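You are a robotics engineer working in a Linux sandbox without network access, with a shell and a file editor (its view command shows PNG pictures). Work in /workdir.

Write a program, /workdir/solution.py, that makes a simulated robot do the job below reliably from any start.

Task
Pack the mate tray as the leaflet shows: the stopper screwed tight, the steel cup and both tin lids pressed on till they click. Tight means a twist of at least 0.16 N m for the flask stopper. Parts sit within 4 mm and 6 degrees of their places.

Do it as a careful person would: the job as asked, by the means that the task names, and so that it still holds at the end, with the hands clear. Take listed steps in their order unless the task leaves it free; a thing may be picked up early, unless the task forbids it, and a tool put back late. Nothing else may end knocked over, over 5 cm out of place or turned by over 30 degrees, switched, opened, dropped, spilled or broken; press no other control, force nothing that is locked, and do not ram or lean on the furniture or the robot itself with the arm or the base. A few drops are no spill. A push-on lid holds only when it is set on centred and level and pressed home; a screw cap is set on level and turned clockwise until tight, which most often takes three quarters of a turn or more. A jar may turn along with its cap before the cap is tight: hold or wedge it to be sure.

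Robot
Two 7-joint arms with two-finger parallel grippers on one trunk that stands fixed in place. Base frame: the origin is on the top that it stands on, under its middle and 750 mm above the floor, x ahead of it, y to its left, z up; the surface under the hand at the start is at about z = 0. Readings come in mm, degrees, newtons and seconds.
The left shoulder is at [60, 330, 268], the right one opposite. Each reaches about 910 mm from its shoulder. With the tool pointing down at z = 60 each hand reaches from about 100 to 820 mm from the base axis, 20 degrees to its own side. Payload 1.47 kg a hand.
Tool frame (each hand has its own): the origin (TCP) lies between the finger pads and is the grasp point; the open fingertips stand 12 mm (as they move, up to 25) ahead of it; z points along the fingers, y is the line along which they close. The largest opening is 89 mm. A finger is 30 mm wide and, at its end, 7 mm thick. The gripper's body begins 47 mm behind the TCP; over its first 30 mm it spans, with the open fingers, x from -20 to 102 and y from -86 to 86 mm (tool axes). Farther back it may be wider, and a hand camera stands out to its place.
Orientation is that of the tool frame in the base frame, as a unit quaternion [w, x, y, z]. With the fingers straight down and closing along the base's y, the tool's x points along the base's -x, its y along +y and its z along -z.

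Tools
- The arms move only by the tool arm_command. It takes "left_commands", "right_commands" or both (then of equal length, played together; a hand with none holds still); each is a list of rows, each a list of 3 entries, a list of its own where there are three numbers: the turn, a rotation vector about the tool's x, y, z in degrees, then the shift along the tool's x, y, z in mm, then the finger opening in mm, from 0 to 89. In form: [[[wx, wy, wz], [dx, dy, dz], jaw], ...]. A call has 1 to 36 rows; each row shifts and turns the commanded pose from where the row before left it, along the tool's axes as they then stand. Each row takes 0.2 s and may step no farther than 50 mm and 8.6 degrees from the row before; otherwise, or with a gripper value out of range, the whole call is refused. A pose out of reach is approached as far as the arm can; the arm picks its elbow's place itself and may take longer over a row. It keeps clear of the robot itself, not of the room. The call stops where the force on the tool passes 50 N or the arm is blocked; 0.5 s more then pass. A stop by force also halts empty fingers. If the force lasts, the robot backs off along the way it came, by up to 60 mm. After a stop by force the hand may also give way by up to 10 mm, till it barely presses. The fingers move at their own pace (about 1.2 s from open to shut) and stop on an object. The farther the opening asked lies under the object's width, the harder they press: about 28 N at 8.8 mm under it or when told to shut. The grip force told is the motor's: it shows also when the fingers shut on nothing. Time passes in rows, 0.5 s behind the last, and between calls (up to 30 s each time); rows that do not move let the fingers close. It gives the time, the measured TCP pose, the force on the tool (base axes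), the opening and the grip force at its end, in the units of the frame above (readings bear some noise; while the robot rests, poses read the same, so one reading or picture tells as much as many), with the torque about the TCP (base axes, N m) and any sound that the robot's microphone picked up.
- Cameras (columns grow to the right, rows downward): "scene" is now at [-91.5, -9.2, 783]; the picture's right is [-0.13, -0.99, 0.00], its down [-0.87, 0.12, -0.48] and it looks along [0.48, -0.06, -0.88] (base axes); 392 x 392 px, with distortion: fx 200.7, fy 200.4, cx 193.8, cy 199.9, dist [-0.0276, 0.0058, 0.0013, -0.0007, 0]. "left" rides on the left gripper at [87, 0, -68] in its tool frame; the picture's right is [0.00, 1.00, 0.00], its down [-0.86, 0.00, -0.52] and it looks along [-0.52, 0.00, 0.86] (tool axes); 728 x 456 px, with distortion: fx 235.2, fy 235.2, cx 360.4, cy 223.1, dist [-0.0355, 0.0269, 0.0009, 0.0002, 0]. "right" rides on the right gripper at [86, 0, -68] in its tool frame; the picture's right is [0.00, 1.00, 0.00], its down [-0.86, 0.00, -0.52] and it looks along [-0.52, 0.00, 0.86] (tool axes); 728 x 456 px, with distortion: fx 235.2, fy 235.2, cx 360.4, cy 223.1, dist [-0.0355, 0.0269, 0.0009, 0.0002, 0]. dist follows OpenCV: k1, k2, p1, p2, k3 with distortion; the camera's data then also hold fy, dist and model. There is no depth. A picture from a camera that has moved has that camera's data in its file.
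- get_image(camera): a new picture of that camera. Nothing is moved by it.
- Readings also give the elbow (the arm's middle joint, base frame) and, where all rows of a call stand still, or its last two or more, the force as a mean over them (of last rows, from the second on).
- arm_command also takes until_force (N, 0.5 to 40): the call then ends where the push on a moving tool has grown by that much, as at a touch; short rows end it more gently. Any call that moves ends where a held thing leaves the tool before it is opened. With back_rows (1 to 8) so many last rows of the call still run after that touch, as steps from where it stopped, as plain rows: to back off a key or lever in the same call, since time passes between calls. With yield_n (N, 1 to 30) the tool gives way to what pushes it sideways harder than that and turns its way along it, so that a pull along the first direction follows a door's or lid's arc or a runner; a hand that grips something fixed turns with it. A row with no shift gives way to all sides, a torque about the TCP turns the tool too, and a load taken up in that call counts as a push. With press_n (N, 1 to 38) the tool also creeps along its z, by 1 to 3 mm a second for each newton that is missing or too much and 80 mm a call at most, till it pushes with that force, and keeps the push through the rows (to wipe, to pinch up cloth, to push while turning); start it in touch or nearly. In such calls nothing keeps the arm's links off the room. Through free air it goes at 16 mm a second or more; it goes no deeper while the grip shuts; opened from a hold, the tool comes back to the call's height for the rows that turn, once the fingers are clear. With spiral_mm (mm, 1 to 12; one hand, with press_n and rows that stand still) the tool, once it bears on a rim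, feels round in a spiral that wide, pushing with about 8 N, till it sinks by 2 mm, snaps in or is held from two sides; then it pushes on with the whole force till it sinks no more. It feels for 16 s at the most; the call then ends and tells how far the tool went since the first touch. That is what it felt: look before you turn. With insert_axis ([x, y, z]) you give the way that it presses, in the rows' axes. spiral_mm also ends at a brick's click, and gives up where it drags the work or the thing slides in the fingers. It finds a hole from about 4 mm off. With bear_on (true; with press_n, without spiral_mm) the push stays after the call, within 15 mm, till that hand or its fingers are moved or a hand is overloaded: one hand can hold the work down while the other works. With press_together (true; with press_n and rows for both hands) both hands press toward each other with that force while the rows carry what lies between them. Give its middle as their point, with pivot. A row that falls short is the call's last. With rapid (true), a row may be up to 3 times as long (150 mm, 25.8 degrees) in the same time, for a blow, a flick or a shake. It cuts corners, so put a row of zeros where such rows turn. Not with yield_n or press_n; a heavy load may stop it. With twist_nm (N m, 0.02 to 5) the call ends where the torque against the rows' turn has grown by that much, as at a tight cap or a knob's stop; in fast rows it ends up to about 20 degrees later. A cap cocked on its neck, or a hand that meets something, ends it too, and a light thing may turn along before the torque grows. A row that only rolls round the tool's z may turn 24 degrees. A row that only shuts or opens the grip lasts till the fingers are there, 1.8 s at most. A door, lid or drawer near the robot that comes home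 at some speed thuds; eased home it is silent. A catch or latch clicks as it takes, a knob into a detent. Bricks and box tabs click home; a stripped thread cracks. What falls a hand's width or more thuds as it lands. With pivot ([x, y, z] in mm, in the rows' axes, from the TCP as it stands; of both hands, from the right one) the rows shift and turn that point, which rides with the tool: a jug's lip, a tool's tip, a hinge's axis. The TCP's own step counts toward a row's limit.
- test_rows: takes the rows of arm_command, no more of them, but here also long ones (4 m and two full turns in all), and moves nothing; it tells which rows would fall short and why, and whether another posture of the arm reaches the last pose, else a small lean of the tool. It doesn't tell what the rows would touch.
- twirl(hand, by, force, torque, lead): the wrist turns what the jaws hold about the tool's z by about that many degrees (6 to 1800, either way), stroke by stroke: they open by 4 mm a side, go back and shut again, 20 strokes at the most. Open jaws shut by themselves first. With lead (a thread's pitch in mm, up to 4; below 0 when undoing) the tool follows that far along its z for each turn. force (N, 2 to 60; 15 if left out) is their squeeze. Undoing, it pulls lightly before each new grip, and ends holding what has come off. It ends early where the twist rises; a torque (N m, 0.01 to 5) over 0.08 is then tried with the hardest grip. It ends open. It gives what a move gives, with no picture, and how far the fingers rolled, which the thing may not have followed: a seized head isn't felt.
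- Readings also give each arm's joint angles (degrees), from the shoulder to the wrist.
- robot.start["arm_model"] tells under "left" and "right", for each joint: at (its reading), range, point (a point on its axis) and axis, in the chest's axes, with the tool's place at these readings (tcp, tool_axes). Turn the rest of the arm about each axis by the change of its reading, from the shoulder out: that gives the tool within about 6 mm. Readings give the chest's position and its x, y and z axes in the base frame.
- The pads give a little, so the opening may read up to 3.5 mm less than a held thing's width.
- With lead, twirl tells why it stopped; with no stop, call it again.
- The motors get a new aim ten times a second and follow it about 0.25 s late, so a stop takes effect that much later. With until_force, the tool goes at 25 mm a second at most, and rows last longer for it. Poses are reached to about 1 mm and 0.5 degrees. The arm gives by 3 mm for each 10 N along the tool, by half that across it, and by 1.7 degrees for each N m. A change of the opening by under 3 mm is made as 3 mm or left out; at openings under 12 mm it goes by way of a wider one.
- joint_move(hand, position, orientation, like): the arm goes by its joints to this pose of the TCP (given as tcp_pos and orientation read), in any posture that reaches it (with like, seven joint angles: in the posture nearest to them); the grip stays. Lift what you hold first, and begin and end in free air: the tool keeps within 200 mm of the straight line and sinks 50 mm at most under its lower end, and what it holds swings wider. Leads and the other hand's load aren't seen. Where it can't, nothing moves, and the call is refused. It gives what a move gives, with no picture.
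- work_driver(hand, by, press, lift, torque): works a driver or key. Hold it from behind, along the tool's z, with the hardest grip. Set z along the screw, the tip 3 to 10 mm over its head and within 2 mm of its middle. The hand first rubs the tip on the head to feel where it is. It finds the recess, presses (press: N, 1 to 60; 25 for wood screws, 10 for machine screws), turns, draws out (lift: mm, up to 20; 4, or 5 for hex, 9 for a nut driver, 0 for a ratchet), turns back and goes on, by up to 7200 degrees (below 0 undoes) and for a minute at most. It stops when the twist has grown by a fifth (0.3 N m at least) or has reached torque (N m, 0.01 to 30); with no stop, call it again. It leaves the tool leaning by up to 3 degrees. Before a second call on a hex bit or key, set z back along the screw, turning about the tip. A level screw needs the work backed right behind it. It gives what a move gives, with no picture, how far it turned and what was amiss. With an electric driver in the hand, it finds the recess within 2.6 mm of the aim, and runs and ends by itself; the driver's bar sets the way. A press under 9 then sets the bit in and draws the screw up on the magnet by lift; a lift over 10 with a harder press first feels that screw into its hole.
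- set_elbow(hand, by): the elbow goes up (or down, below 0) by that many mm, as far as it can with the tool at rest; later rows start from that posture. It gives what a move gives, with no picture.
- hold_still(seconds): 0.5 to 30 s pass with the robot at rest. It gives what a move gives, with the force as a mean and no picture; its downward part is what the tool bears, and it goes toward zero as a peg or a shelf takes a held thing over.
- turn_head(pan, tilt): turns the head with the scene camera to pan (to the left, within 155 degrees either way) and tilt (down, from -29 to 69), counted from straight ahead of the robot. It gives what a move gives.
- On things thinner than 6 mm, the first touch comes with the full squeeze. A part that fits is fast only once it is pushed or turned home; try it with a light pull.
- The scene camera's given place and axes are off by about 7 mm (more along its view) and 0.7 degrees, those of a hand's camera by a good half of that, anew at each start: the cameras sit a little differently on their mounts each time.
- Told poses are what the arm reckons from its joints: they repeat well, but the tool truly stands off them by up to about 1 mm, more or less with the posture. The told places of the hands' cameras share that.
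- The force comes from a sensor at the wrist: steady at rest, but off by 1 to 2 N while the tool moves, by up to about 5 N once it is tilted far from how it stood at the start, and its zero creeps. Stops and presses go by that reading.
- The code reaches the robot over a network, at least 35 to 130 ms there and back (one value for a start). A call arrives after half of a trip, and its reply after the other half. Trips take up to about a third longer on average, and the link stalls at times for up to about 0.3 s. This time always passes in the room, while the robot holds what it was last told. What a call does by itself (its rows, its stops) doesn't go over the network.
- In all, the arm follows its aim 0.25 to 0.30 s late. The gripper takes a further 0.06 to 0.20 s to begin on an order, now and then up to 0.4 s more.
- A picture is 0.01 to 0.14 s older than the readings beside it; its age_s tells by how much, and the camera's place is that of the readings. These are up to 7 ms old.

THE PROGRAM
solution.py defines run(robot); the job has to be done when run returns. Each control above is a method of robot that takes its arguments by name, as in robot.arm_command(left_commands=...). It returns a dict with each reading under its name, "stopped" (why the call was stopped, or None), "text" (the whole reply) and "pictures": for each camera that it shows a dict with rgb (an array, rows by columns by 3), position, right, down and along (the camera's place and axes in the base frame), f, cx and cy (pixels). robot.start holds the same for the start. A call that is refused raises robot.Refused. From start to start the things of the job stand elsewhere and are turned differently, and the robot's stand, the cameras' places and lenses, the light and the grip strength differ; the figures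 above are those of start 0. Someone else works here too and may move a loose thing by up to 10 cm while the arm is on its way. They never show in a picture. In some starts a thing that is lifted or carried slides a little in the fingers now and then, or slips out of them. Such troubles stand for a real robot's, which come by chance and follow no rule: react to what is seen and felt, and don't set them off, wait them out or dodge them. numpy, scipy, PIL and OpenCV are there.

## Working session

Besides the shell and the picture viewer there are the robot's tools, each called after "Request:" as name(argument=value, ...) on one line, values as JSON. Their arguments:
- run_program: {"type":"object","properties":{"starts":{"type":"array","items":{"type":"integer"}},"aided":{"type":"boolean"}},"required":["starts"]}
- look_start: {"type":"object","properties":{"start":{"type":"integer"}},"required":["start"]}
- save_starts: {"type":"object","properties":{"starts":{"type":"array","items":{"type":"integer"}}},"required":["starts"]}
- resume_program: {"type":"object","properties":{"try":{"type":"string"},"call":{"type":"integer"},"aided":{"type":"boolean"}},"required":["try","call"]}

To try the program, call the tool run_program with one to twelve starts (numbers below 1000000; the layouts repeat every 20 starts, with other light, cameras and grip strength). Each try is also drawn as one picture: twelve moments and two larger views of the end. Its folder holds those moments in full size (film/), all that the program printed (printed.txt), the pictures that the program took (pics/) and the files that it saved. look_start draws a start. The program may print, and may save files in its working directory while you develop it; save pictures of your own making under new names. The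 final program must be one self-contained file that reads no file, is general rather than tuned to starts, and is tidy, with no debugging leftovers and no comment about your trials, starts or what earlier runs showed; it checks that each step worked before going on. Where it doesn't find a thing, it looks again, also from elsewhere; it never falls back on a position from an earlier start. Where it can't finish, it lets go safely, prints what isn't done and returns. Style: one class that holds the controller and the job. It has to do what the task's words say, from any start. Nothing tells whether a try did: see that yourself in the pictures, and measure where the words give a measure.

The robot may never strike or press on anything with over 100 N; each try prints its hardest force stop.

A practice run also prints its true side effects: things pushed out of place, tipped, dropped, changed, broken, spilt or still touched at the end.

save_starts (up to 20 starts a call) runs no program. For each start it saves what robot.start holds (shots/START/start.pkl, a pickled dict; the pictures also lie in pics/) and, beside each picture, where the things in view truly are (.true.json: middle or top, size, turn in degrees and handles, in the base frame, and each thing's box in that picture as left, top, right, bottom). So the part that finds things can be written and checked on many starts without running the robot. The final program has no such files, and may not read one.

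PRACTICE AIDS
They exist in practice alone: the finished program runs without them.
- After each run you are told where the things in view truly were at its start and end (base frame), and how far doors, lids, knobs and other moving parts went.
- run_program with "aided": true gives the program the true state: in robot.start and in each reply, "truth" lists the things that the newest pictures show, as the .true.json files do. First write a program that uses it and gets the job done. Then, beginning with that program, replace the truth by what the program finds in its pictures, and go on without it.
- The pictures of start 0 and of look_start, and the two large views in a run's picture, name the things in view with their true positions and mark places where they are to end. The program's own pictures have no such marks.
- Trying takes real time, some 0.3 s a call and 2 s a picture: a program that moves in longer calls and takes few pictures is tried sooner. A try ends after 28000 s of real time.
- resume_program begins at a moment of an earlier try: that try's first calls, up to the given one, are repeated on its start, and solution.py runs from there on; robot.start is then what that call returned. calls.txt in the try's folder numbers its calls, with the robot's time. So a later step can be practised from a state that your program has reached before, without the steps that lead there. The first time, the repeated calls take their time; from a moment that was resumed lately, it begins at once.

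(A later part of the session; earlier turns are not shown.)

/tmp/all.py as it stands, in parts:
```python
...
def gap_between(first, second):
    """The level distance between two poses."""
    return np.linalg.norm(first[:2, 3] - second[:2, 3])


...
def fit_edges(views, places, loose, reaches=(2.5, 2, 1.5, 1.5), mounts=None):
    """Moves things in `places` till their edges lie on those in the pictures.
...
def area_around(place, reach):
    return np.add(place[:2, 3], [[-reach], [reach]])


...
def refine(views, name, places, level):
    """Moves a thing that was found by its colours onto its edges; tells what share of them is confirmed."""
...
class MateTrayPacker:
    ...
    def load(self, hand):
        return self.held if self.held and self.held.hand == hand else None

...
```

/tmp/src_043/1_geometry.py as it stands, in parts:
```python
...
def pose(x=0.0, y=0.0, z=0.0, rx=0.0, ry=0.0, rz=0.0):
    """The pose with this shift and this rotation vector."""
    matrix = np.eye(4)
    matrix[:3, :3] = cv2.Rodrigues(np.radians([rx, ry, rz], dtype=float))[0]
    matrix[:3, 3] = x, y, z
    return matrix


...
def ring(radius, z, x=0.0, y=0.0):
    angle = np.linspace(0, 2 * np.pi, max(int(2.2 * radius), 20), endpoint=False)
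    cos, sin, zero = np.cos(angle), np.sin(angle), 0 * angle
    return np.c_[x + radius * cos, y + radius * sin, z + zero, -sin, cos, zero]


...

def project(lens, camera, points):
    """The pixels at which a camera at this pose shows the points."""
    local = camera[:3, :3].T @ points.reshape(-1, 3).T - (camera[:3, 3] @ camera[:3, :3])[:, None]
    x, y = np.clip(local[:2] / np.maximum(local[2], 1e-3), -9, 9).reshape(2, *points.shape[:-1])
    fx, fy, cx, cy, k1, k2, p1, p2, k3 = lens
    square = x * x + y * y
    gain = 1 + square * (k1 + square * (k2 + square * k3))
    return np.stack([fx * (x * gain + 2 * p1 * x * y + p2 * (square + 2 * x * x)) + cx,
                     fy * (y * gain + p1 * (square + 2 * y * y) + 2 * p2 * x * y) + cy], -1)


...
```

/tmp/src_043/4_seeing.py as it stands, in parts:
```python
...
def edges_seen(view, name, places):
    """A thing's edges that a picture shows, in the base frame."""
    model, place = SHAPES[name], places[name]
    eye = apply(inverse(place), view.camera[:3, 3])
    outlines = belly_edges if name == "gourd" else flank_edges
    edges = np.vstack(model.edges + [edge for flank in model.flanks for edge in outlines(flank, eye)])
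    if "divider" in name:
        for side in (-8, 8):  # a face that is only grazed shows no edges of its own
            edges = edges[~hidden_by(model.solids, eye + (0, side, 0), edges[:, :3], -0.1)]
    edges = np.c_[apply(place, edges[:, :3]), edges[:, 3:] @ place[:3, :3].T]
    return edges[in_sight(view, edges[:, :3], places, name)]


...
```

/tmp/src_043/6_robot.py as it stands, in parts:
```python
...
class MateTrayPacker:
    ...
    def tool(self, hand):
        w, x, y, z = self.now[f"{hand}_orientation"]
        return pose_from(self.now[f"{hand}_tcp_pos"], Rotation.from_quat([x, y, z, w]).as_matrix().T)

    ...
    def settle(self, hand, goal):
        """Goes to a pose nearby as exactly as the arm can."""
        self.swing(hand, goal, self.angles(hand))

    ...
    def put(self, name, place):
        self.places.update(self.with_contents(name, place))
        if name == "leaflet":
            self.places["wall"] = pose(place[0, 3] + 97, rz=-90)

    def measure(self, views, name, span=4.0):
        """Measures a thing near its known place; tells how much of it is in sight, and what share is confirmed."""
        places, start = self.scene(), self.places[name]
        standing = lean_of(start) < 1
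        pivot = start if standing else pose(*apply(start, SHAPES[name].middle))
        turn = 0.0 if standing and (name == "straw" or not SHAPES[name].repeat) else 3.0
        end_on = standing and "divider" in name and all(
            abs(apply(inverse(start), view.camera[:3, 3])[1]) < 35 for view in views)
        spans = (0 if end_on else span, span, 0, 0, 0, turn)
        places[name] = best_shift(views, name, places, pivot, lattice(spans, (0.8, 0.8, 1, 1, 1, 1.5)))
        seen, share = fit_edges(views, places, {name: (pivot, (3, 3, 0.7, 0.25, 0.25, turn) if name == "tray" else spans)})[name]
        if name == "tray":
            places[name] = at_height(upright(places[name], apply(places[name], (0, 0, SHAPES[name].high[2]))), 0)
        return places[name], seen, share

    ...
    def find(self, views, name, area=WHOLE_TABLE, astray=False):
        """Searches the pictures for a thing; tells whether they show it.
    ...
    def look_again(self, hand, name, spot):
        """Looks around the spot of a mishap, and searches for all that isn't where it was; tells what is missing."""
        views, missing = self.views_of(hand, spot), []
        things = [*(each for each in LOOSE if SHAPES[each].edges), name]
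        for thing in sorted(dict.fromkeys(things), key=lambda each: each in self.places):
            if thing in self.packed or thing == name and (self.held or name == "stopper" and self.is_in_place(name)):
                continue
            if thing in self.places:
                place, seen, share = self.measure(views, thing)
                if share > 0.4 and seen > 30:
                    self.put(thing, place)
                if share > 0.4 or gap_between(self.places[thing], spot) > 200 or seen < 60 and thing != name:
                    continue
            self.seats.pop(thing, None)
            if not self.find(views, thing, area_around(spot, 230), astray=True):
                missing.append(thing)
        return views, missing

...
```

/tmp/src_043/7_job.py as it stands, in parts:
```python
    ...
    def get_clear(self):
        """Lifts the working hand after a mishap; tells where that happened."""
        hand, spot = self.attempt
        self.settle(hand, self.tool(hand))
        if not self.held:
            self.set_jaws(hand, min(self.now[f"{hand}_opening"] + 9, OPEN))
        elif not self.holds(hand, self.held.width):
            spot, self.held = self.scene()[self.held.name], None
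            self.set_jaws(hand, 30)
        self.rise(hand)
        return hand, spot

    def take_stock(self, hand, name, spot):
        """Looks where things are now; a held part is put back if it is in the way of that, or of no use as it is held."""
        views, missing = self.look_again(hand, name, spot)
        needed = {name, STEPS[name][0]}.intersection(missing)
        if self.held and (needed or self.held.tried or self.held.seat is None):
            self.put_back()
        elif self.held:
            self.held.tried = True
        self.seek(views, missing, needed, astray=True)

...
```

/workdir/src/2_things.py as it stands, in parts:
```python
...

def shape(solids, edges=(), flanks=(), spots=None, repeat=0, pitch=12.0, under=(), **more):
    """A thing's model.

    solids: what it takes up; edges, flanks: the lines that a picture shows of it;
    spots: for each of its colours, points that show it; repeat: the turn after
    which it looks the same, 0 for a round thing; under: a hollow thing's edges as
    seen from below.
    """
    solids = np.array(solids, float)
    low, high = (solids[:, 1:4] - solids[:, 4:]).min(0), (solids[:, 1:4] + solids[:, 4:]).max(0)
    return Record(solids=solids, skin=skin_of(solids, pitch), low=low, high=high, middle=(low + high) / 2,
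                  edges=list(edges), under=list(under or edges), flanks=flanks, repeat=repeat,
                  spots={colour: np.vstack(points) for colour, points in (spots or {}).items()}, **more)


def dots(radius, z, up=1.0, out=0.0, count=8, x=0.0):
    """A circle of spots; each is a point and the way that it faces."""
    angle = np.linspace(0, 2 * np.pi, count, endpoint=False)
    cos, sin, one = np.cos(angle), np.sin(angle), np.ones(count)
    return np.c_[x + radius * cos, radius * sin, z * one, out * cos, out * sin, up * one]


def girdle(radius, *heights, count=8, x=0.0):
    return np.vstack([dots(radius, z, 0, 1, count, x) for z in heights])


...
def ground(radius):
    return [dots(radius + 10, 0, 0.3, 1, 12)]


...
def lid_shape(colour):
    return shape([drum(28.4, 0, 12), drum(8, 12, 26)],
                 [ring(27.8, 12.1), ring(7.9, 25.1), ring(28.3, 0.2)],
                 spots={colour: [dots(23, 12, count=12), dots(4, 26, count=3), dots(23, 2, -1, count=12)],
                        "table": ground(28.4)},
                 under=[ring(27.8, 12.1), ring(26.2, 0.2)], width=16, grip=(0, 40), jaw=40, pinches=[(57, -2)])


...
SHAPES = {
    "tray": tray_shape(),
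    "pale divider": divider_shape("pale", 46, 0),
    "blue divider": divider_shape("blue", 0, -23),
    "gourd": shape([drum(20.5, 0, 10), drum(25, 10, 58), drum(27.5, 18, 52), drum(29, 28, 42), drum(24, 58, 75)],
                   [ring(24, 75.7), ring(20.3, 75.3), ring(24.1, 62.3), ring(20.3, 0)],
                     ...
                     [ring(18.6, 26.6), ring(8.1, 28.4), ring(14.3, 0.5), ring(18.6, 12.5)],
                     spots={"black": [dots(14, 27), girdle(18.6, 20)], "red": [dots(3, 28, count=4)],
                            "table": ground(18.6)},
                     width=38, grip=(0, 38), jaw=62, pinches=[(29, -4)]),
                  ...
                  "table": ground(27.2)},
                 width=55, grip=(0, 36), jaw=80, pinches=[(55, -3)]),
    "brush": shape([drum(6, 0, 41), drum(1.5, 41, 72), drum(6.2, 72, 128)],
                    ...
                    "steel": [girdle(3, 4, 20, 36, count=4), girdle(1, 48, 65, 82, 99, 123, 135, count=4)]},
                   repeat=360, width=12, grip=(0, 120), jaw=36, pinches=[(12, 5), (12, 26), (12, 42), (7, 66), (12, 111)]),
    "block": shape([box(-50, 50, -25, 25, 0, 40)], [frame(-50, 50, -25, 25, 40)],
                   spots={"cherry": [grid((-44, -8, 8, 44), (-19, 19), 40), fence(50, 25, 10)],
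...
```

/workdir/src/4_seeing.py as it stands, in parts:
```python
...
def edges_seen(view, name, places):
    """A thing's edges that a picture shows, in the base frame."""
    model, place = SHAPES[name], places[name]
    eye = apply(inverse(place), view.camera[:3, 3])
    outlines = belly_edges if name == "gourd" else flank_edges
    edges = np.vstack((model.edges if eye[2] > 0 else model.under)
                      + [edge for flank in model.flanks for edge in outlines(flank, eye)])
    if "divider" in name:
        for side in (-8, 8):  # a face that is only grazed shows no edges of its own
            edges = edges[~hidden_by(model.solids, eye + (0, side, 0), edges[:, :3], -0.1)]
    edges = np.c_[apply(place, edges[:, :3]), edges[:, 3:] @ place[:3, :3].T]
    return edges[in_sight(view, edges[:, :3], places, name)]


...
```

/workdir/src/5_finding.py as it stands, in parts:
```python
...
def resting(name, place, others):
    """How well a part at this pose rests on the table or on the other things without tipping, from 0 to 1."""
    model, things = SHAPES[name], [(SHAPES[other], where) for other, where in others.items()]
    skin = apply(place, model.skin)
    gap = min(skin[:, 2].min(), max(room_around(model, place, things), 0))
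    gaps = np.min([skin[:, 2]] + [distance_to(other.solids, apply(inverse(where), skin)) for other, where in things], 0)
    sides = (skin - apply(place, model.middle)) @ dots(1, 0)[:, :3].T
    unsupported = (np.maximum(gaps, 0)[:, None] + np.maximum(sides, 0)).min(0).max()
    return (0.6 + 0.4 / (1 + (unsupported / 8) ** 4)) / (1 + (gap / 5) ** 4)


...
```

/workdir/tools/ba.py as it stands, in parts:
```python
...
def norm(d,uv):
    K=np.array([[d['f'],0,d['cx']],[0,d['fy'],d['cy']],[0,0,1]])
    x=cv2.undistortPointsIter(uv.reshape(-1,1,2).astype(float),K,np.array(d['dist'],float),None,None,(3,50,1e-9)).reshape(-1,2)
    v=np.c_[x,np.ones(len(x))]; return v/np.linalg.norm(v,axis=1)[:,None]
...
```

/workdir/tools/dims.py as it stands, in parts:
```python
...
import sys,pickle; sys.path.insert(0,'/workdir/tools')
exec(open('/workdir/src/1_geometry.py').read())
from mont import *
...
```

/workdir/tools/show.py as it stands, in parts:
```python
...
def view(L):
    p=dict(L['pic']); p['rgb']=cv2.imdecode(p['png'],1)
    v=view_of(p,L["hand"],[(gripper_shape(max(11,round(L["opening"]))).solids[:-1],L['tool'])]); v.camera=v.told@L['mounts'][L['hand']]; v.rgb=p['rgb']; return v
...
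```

View /workdir/v/c.png

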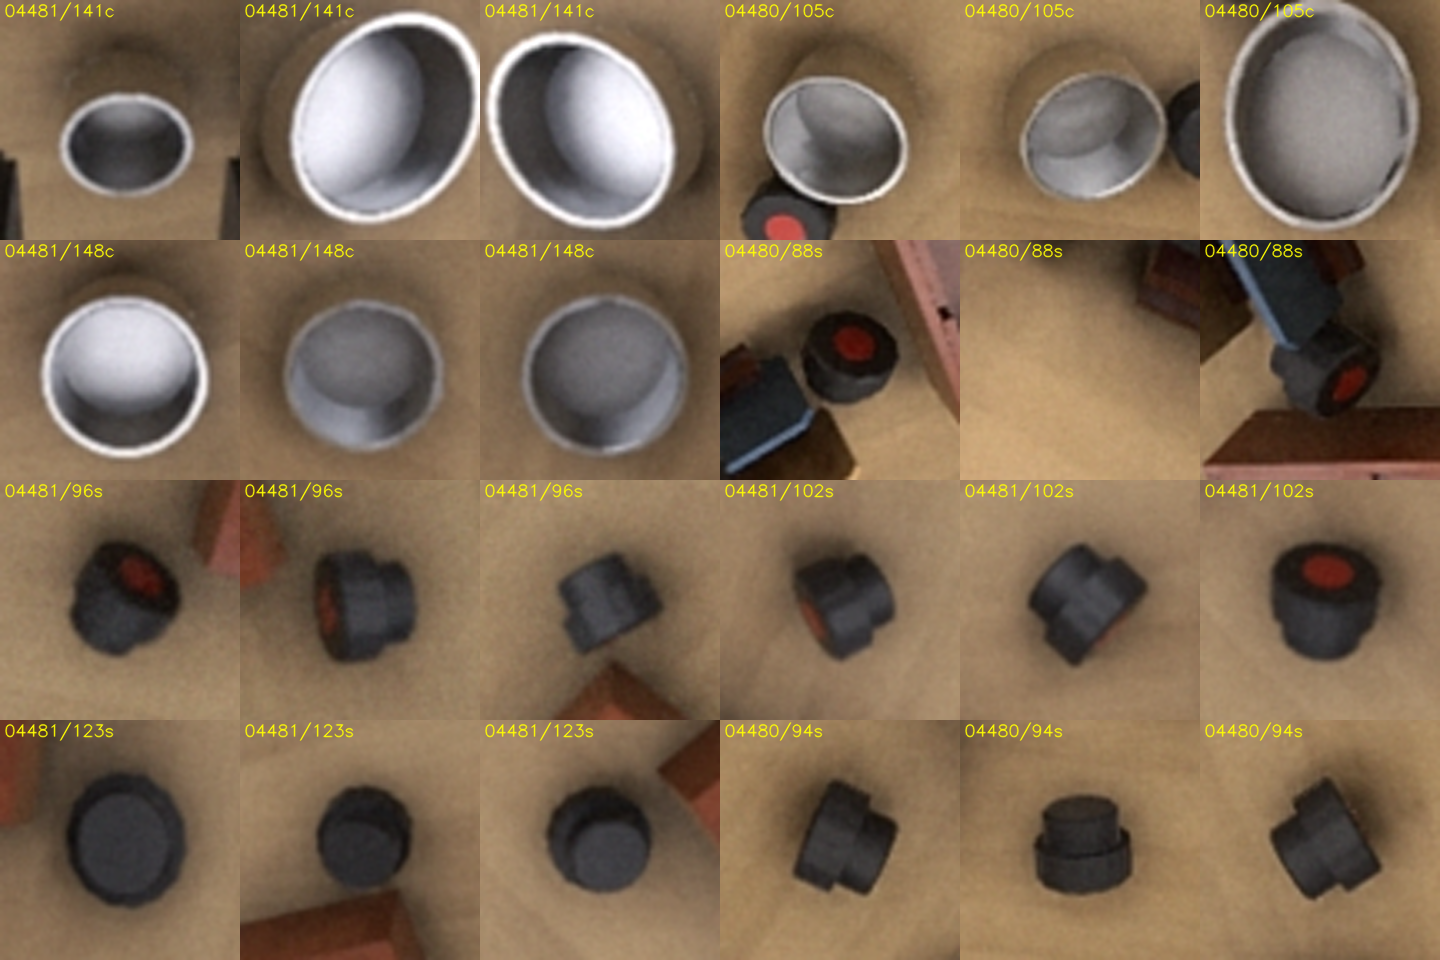

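```bash
cd /workdir; python - <<'E'
p='src/1_geometry.py'; s=open(p).read()
s=s.replace('''def project(lens''','''def hollow_edges(hollow, eye):
    """The mouth of a hollow (radius, depth) in a thing's foot, and its floor as the eye sees it through the mouth."""
    radius, depth = hollow
    floor = ring(radius, depth)
    floor[:, :3] += (eye - floor[:, :3]) * depth / (depth - eye[2])
    return [ring(radius, 0.2), floor[np.hypot(floor[:, 0], floor[:, 1]) < radius - 3]]


def project(lens''')
open(p,'w').write(s)
p='src/2_things.py'; s=open(p).read()
s=s.replace('''pitch=12.0, under=(), **more''','''pitch=12.0, hollow=None, **more''')
s=s.replace('''0 for a round thing; under: a hollow thing's edges as
    seen from below.''','''0 for a round thing; hollow: a cap's inside.''')
s=s.replace('''edges=list(edges), under=list(under or edges), flanks=flanks,''','''edges=list(edges), flanks=flanks, hollow=hollow,''')
s=s.replace('''under=[ring(27.8, 12.1), ring(26.2, 0.2)],''','''hollow=(26.2, 10),''')
s=s.replace('''                 width=55, grip=(0, 36)''','''                 hollow=(25, 33), width=55, grip=(0, 36)''')
open(p,'w').write(s)
p='src/4_seeing.py'; s=open(p).read()
s=s.replace('''    edges = np.vstack((model.edges if eye[2] > 0 else model.under)
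                      + [edge for flank in model.flanks for edge in outlines(flank, eye)])''','''    edges = np.vstack(model.edges + [edge for flank in model.flanks for edge in outlines(flank, eye)])
    if model.hollow and eye[2] < -0.3 * np.linalg.norm(eye):
        edges = np.vstack(hollow_edges(model.hollow, eye) + [edges[edges[:, 2] > 1]] * ("lid" in name))''')
open(p,'w').write(s)
E
cat > /tmp/a.py <<'E'
exec(open('/workdir/tools/fall.py').read())
D=pickle.load(open('runs/fall.pkl','rb'))
sets=[([view(L) for L in d['looks']],d['truth']) for k,d in D.items() if d['name']=='cup']
Ls=load('044_start81'); sets.append(([view(Ls[i]) for i in (157,158,159)],Ls[159]['truth']['steel cup']))
for r,dp,z in [(r,dp,z) for r in (24.5,25,25.5,26) for dp in (31,33,34) for z in (35,)]:
    SHAPES['cup'].hollow=(r,dp); out=[]
    for V,t in sets:
        pl={'cup':pose(*t['centre'][:2],z,rx=180)}
        s=refine(V,'cup',pl,True); out.append('%.2f'%s)
    print(r,dp,z,*out)
E
python /tmp/a.py
```

```text
24.5 31 35 0.59 0.68 0.67 0.65 0.19
24.5 33 35 0.57 0.68 0.74 0.72 0.21
24.5 34 35 0.58 0.66 0.73 0.69 0.22
25 31 35 0.43 0.45 0.52 0.53 0.23
25 33 35 0.52 0.55 0.54 0.57 0.23
25 34 35 0.53 0.59 0.56 0.59 0.23
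25.5 31 35 0.48 0.54 0.61 0.59 0.32
25.5 33 35 0.55 0.58 0.61 0.60 0.32
25.5 34 35 0.57 0.58 0.59 0.60 0.32
26 31 35 0.49 0.54 0.60 0.55 0.52
26 33 35 0.55 0.57 0.66 0.58 0.51
26 34 35 0.60 0.56 0.65 0.59 0.51
```

```bash
cd /workdir; cat >> /tmp/a.py <<'E'
print()
import builtins
def he(hollow,eye):
    r,z0,r2,depth=hollow
    floor = ring(r2, depth)
    floor[:, :3] += (eye - floor[:, :3]) * depth / (depth - eye[2])
    return ([ring(r, z0)] if r else [])+([floor[np.hypot(floor[:, 0], floor[:, 1]) < 25 - 3]] if r2 else [])
hollow_edges=he
for h in [(r,0,0,33) for r in (23,23.5,24,24.5,25,26,26.5,27,27.5)]+[(24,0,r2,dp) for r2 in (23,24,25) for dp in (30,32,34)]:
    SHAPES['cup'].hollow=h; out=[]
    for V,t in sets:
        pl={'cup':pose(*t['centre'][:2],35,rx=180)}
        s=refine(V,'cup',pl,True); out.append('%.2f'%s)
    print(h,*out)
E
sed -i 's/^for r,dp,z in .*/for r,dp,z in []:/' /tmp/a.py; python /tmp/a.py
```

```text
(23, 0, 0, 33) 0.56 0.57 0.45 0.53 0.27
(23.5, 0, 0, 33) 0.63 0.64 0.74 0.63 0.29
(24, 0, 0, 33) 0.53 0.67 0.70 0.77 0.32
(24.5, 0, 0, 33) 0.57 0.72 0.75 0.69 0.30
(25, 0, 0, 33) 0.47 0.60 0.55 0.58 0.37
(26, 0, 0, 33) 0.65 0.70 0.70 0.67 0.75
(26.5, 0, 0, 33) 0.66 0.60 0.59 0.56 0.82
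(27, 0, 0, 33) 0.67 0.46 0.60 0.65 0.85
(27.5, 0, 0, 33) 0.87 0.66 0.83 0.93 0.46
(24, 0, 23, 30) 0.50 0.61 0.67 0.67 0.22
(24, 0, 23, 32) 0.41 0.57 0.62 0.62 0.22
(24, 0, 23, 34) 0.38 0.55 0.55 0.54 0.22
(24, 0, 24, 30) 0.57 0.64 0.61 0.69 0.20
(24, 0, 24, 32) 0.55 0.63 0.64 0.72 0.20
(24, 0, 24, 34) 0.46 0.58 0.65 0.67 0.21
(24, 0, 25, 30) 0.58 0.61 0.39 0.64 0.21
(24, 0, 25, 32) 0.60 0.64 0.58 0.67 0.21
(24, 0, 25, 34) 0.54 0.66 0.61 0.75 0.22
```

```bash
cd /workdir; python - <<'E'
p='src/1_geometry.py'; s=open(p).read()
old=s[s.index('def hollow_edges'):s.index('def project(lens')]
s=s.replace(old,'''def hollow_edges(hollow, eye):
    """What the eye sees of a cap from below: its mouth, its floor through the mouth, and an outer edge."""
    radius, depth, outer = hollow
    floor = ring(radius, depth)
    floor[:, :3] += (eye - floor[:, :3]) * depth / (depth - eye[2])
    return [ring(radius, 0.2), floor[np.hypot(floor[:, 0], floor[:, 1]) < radius - 3], outer]


''')
open(p,'w').write(s)
p='src/2_things.py'; s=open(p).read()
s=s.replace('''hollow=(26.2, 10),''','''hollow=(26.2, 10, ring(27.8, 12.1)),
                ''')
s=s.replace('''hollow=(25, 33),''','''hollow=(24.3, 33, ring(27.5, 0)),''')
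s=s.replace('''                     spots={"black": [dots(14, 27), girdle(18.6, 20)], "red": [dots(3, 28, count=4)],
                            "table": ground(18.6)},''','''                     spots={"black": [dots(14, 27), girdle(18.6, 20), girdle(14.3, 3), dots(10, 0, -1)],
                            "red": [dots(3, 28, count=4)], "table": ground(18.6)},''')
open(p,'w').write(s)
p='src/4_seeing.py'; s=open(p).read()
s=s.replace('''np.vstack(hollow_edges(model.hollow, eye) + [edges[edges[:, 2] > 1]] * ("lid" in name))''','''np.vstack(hollow_edges(model.hollow, eye))''')
open(p,'w').write(s)
p='src/5_finding.py'; s=open(p).read()
s=s.replace('(unsupported / 8)','(unsupported / 6)')
open(p,'w').write(s)
E
bash tools/par.sh tools/t_fall.py 044 lid | sort -k3
```

```text
13 of 15
14 of 15
ok  04480/116c cup z18 tilt 180 4s | true: c0.87 e0.63 d1 t0 | false: c0.87 e0.50 d2 t180
ok  04480/105c cup z18 tilt 180 4s | true: c0.88 e0.66 d1 t0 | false: c0.89 e0.51 d1 t180
ok  04481/141c cup z18 tilt 180 5s | true: c0.86 e0.65 d1 t0 | false: c0.85 e0.66 d1 t175
ok  04481/148c cup z18 tilt 180 5s | true: c0.90 e0.67 d1 t0 | false: c0.90 e0.55 d1 t180
ok  04481/123s stopper z14 tilt 180 2s | true: c0.79 e0.60 d1 t0 | false: c0.61 e0.47 d1 t9
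ok  04481/130s stopper z14 tilt 180 3s | true: c0.76 e0.51 d2 t5 | false: c0.62 e0.33 d6 t24
BAD 04480/88s stopper z18 tilt 69 2s | true: - | false: c0.48 e0.45 d5 t69
ok  04481/102s stopper z18 tilt 69 2s | true: c0.68 e0.54 d1 t1 | false: c0.76 e0.33 d0 t91
ok  04480/77s stopper z18 tilt 69 2s | true: c0.75 e0.56 d1 t0 | false: c0.75 e0.33 d6 t21
ok  04481/96s stopper z18 tilt 69 3s | true: c0.67 e0.59 d1 t2 | false: c0.75 e0.30 d5 t111
ok  04480/94s stopper z19 tilt 90 2s | true: c0.76 e0.69 d1 t0 | false: c0.78 e0.29 d7 t90
ok  04482/19s sugar lid z14 tilt 0 4s | true: c0.81 e0.62 d2 t0 | false: c0.81 e0.38 d2 t180
ok  04480/19s sugar lid z14 tilt 0 5s | true: c0.91 e0.63 d1 t0 | false: c0.91 e0.36 d1 t180
ok  04482/30s sugar lid z15 tilt 146 3s | true: c0.70 e0.62 d3 t2 | false: c0.70 e0.44 d5 t3
ok  04481/19s sugar lid z15 tilt 146 4s | true: c0.74 e0.64 d1 t2 | false: c0.77 e0.42 d3 t34
ok  04481/30s sugar lid z15 tilt 146 4s | true: c0.75 e0.52 d2 t4 | false: c0.77 e0.49 d10 t116
ok  04481/42s sugar lid z15 tilt 146 4s | true: c0.78 e0.58 d1 t0 | false: c0.78 e0.43 d3 t146
BAD 04480/34s sugar lid z15 tilt 168 5s | true: c0.74 e0.24 d4 t2 | false: c0.76 e0.63 d3 t12
ok  03995/76y yerba lid z14 tilt 0 4s | true: c0.82 e0.61 d1 t0 | false: c0.82 e0.40 d1 t180
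ok  04481/64y yerba lid z14 tilt 0 4s | true: c0.83 e0.57 d2 t5 | false: c0.83 e0.34 d2 t180
ok  04481/53y yerba lid z14 tilt 0 4s | true: c0.89 e0.58 d2 t4 | false: c0.78 e0.55 d3 t8
ok  04480/62y yerba lid z14 tilt 0 5s | true: c0.88 e0.66 d1 t0 | false: c0.88 e0.40 d1 t180
ok  04392/41y yerba lid z14 tilt 180 5s | true: c0.87 e0.62 d2 t0 | false: c0.82 e0.46 d2 t9
ok  04392/12y yerba lid z14 tilt 180 5s | true: c0.88 e0.68 d2 t0 | false: c0.88 e0.41 d6 t180
ok  03992/67y yerba lid z15 tilt 146 3s | true: c0.71 e0.53 d3 t1 | false: c0.74 e0.31 d5 t34
ok  04481/85y yerba lid z15 tilt 146 4s | true: c0.80 e0.54 d1 t3 | false: c0.80 e0.43 d3 t34
ok  04392/5y yerba lid z15 tilt 146 4s | true: c0.87 e0.48 d3 t5 | false: c0.84 e0.37 d13 t109
ok  04482/41y yerba lid z15 tilt 146 5s | true: c0.73 e0.70 d2 t1 | false: c0.73 e0.35 d14 t109
ok  04480/51y yerba lid z15 tilt 146 5s | true: c0.85 e0.48 d1 t0 | false: c0.87 e0.38 d2 t34
BAD 04481/75y yerba lid z18 tilt 168 4s | true: - | false: c0.75 e0.57 d6 t8
```

```bash
cd /workdir; python - <<'E'
p='src/7_job.py'; s=open(p).read()
s=s.replace('''        hand, spot = self.attempt
        self.settle(hand, self.tool(hand))
''','''        hand, spot = self.attempt
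        with suppress(Refusal):
            self.settle(hand, self.tool(hand))
''')
open(p,'w').write(s)
p='src/6_robot.py'; s=open(p).read()
old=s[s.index('            if thing in self.places:\n                place, seen, share = self.measure(views, thing)'):s.index('        return views, missing')]
new='''            share = 0.0
            if thing in self.places:
                place, seen, share = self.measure(views, thing)
                if share > 0.4 and seen > 30:
                    self.put(thing, place)
                if (gap_between(self.places[thing], spot) > 200 or share > 0.4 and thing in self.seats
                        or thing != name and (share > 0.4 or seen < 60) or not views):
                    continue
            self.seats.pop(thing, None)
            if not self.find(views, thing, area_around(spot, 230), astray=True) and share <= 0.4:
                missing.append(thing)
'''
s=s.replace(old,new)
open(p,'w').write(s)
E
cat tools/t_find.py | head -30; awk 'length>120{print FILENAME": "FNR": "length}' src/*.py; sed -n 313,345p runs/044_start82/log.txt | cut -c1-160
```

```text
exec(open('/workdir/tools/show.py').read())
S=pickle.load(open('runs/set.pkl','rb'))
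class T(MateTrayPacker):
    def move(s,*a): pass
    def tool(s,h): return pose()
    def overview(s,*a):
        if s.tables: raise RuntimeError('second overview')
        s.tables={h:table_colour([v for v in s.V[:8] if v.hand==h]) for h in OTHER}; return s.V[:8]
    def views_of(s,h,p): return [v for v in s.V[8:] if v.hand==h]
    def sightings(s,v,n,*a):
        r=list(super().sightings(v,n,*a)); s.log[n]=sorted(r,key=lambda e:-e.colours*e.edges); return r
for s in map(int,sys.argv[1:]):
    d=S[s]; P=poses(d['truth'].values()); m=T(Record(start=pickle.load(open('shots/0/start.pkl','rb')))); m.V=[view(L) for L in d['looks']]; m.log={}; t=time.time()
    try: m.survey()
    except RuntimeError as e: print(s,'FAIL',e)
    out=[]
    for n,r in m.log.items():
        if n not in m.places: out.append('**%s missing %s'%(n,['%.2f %.2f %d'%(e.colours,e.edges,gap_between(e.place,P[n])) for e in r[:2]])); continue
        e=gap_between(m.places[n],P[n]); y=wrap(yaw_of(m.places[n])-yaw_of(P[n]),SHAPES[n].repeat or 1e-9)
        nxt=max([b.colours*b.edges for b in r if gap_between(b.place,r[0].place)>25 or n=='tray' and abs(wrap(yaw_of(b.place)-yaw_of(r[0].place)))>90]+[0])/(r[0].colours*r[0].edges)
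        bad=e>(2.5 if n not in('leaflet','carton') else 12) or abs(y)>4
        if bad or r[0].colours<.62 or r[0].edges<(.45 if n!="carton" else .3) or nxt>(.6 if n!="tray" else .76) and n not in("leaflet","carton"): out.append('%s%s %.0f/%.0f c%.2f e%.2f n%.2f'%('**'*int(bad),n,e,y,r[0].colours,r[0].edges,nxt))
    print(s,'%.0fs'%(time.time()-t),'dm',[round(float(np.abs(np.r_[(D:=inverse(d['mounts'][h])@m.mounts[h])[:3,3],5*turn_of(D)]).max()),1) for h in OTHER],' | '.join(out),flush=True)
src/2_things.py: 141: 123
src/6_robot.py: 263: 129
src/7_job.py: 358: 122
  measure sugar lid look 52 moved [0.0, -0.0, -0.0, 0.0, -0.0, 0.0] seen 0 share 0.00 vs truth ([-1.1, 0.4, -0.0], 0)
  measure yerba lid look 52 moved [0.0, 0.0, -0.0, 0.0, 0.0, -0.0] seen 0 share 0.00 vs truth ([-2.2, -0.1, -0.0], 0)
  find yerba lid standing look 52 []
  find yerba lid fallen look 52 []
  find result yerba lid False False
  measure stopper look 52 moved [0.0, 0.0, -0.0, 0.0, 0.0, -0.0] seen 0 share 0.00 vs truth ([-1.2, 0.4, 0.0], 0)
  measure cup look 52 moved [0.0, 0.0, 0.0, 0.0, 0.0, -0.0] seen 0 share 0.00 vs truth ([-2.4, -0.6, -0.0], 0)
  find yerba lid standing look 52 []
  find yerba lid fallen look 52 []
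  find result yerba lid False False
   #300 746.1 arm_c l 1  [-191.8, 690.7, 334.7] F [0.1, -0.3, -0.5] Tz 0.0 o 88.9   
   #301 748.3 joint l   [266.3, 624.1, 335.1] F [0.2, -0.2, -0.5] Tz 0.0 o 88.9   [-54, -23, -1, 122, 0, 81, 70]
   #304 751.9 joint l   [407.6, 424.1, 334.5] F [0.1, 0.1, -0.8] Tz 0.0 o 88.9   [-15, -23, 0, 122, 0, 81, 70]
   #307 754.8 joint l   [385.9, 178.3, 334.7] F [0.3, 0.0, -0.8] Tz -0.01 o 88.9   [26, -23, -1, 122, 0, 81, 70]
   #310 757.6 joint l   [239.8, 18.9, 334.6] F [0.2, -0.2, -0.8] Tz -0.01 o 88.9   [61, -23, -1, 122, 0, 81, 70]
   #313 760.4 arm_c r 1  [-192.3, -690.2, 335.1] F [-0.6, -0.4, -0.3] Tz 0.0 o 88.6   
   #314 764.0 joint l   [396.5, 545.1, 338.0] F [0.2, 0.1, -0.5] Tz 0.0 o 88.9   [-31, -16, -1, 115, 0, 80, 35]
   #315 767.3 joint l   [-191.4, 690.7, 334.4] F [0.1, -0.1, -0.4] Tz -0.01 o 88.9   [-120, -8, -5, 108, -1, 80, 1]
   #316 770.3 joint r   [266.4, -624.9, 335.1] F [-0.8, -0.5, -0.5] Tz 0.0 o 88.6   [-54, -23, -1, 122, -1, 81, -70]
   #319 773.2 joint r   [407.6, -423.2, 334.7] F [-0.6, -0.2, -0.5] Tz -0.01 o 88.6   [-16, -23, 0, 122, 0, 81, -70]
   #322 776.9 joint r   [386.7, -178.4, 334.8] F [-0.5, -0.6, -0.3] Tz -0.01 o 88.6   [25, -23, 0, 122, 0, 81, -70]
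   #325 779.5 joint r   [239.5, -18.2, 335.4] F [-0.8, -0.6, -0.7] Tz 0.0 o 88.6   [59, -23, 1, 122, 0, 81, -70]
  find yerba lid standing look 60 [('0.62 0.83', ([-1.7, 0.1, 0.0], 0)), ('0.55 0.83', ([-1.7, 0.1, 0.0], 0)), ('0.49 0.84', ([-1.7, 0.2, 0.0], 0)), ('0.48 0.00
  find result yerba lid True ([-1.7, 0.1, 0.0], 0)
  NUDGE left [47. 93. 46.] [-13.  85.  46.]
   #328 813.3 joint r   [397.3, -546.3, 337.6] F [-0.5, 0.0, -0.5] Tz -0.01 o 88.6   [-32, -15, -1, 115, 0, 81, -35]
   #329 815.8 joint r   [-193.1, -690.7, 334.8] F [-1.2, -0.3, -0.7] Tz -0.01 o 88.6   [-121, -8, -4, 108, 0, 80, 0]
   #330 819.5 joint l   [371.2, 432.3, 295.4] F [0.1, 0.2, -0.7] Tz -0.02 o 88.9   [-23, -29, -2, 133, 10, 78, 38]
   #331 822.9 joint l   [46.5, 93.0, 225.1] F [0.3, 0.1, -0.5] Tz -0.01 o 88.9   [72, -49, 2, 158, 22, 76, 74]
   #332 824.3 arm_c l 4  [47.1, 93.1, 106.7] F [0.1, 0.4, -0.3] Tz 0.0 o 88.9   
   #333 826.3 arm_c l 1  [47.1, 93.0, 106.3] F [0.1, 0.1, -0.6] Tz -0.01 o 0.0   
   #334 829.5 arm_c l 13 {'until_force': 5} [47.5, 92.9, 46.2] F [0.1, -0.1, -0.6] Tz -0.02 o 0.0   
  SHIFT yerba lid [-9.0, 77.0, 14.0] -152.0 -> [-30.0, 73.0, 13.0] -152.0 tilt 0
```

```bash
cd /workdir; python - <<'E'
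p='src/2_things.py'; s=open(p).read()
s=s.replace('''repeat=360, width=12, grip=(0, 120), jaw=36, pinches=[(12, 5), (12, 26), (12, 42), (7, 66), (12, 111)]),''','''repeat=360, width=12, grip=(0, 120), jaw=36,
                   pinches=[(12, 5), (12, 26), (12, 42), (7, 66), (12, 111)]),''')
open(p,'w').write(s)
p='src/6_robot.py'; s=open(p).read()
s=s.replace('''        seen, share = fit_edges(views, places, {name: (pivot, (3, 3, 0.7, 0.25, 0.25, turn) if name == "tray" else spans)})[name]
''','''        leeway = (3, 3, 0.7, 0.25, 0.25, turn) if name == "tray" else spans
        seen, share = fit_edges(views, places, {name: (pivot, leeway)})[name]
''')
open(p,'w').write(s)
p='src/7_job.py'; s=open(p).read()
s=s.replace('''"""Looks where things are now; a held part is put back if it is in the way of that, or of no use as it is held."""''','''"""Looks where things are now; a held part is put back if it hinders that, or is of no use as it is held."""''')
open(p,'w').write(s)
E
export OMP_NUM_THREADS=1 OPENBLAS_NUM_THREADS=1; python tools/t_find.py $(seq 20 29) > /tmp/o0 & python tools/t_find.py $(seq 30 39) > /tmp/o1; wait; cat /tmp/o0 /tmp/o1 | cut -c1-200; python tools/build.py aided; cp -r src /tmp/src_045
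```

```text
20 46s dm [0.2, 0.1] 
21 47s dm [0.1, 0.2] 
22 48s dm [0.3, 0.1] stand 1/-0 c0.55 e0.63 n0.00
23 46s dm [0.3, 0.1] 
24 52s dm [0.2, 0.2] **carton 7/5 c0.66 e1.00 n0.87
25 50s dm [0.2, 0.2] 
26 45s dm [0.3, 0.2] stand 0/0 c0.55 e0.44 n0.00
27 45s dm [0.2, 0.1] yerba tin 2/-0 c0.61 e0.55 n0.00
28 45s dm [0.1, 0.1] 
29 48s dm [0.1, 0.1] 
30 45s dm [0.1, 0.1] 
31 49s dm [0.2, 0.3] 
32 50s dm [0.1, 0.1] 
33 46s dm [0.2, 0.2] **sugar tin 4/-1 c0.72 e0.53 n0.00 | **sugar lid 3/-0 c0.87 e0.79 n0.00 | **cup 3/0 c0.91 e0.65 n0.00
34 47s dm [0.2, 0.2] **sugar tin 3/1 c0.63 e0.56 n0.00
35 49s dm [0.1, 0.2] **carton 4/6 c0.54 e1.00 n0.96
36 46s dm [0.3, 0.4] 
37 45s dm [0.4, 0.1] **sugar tin 3/0 c0.81 e0.52 n0.00 | **yerba tin 3/1 c0.84 e0.63 n0.00
38 46s dm [0.1, 0.2] carton 6/-4 c0.60 e1.00 n0.95
39 49s dm [0.3, 0.0] **carton 5/5 c0.55 e1.00 n0.91 | stand 1/-0 c0.58 e0.48 n0.00
2065 lines
```

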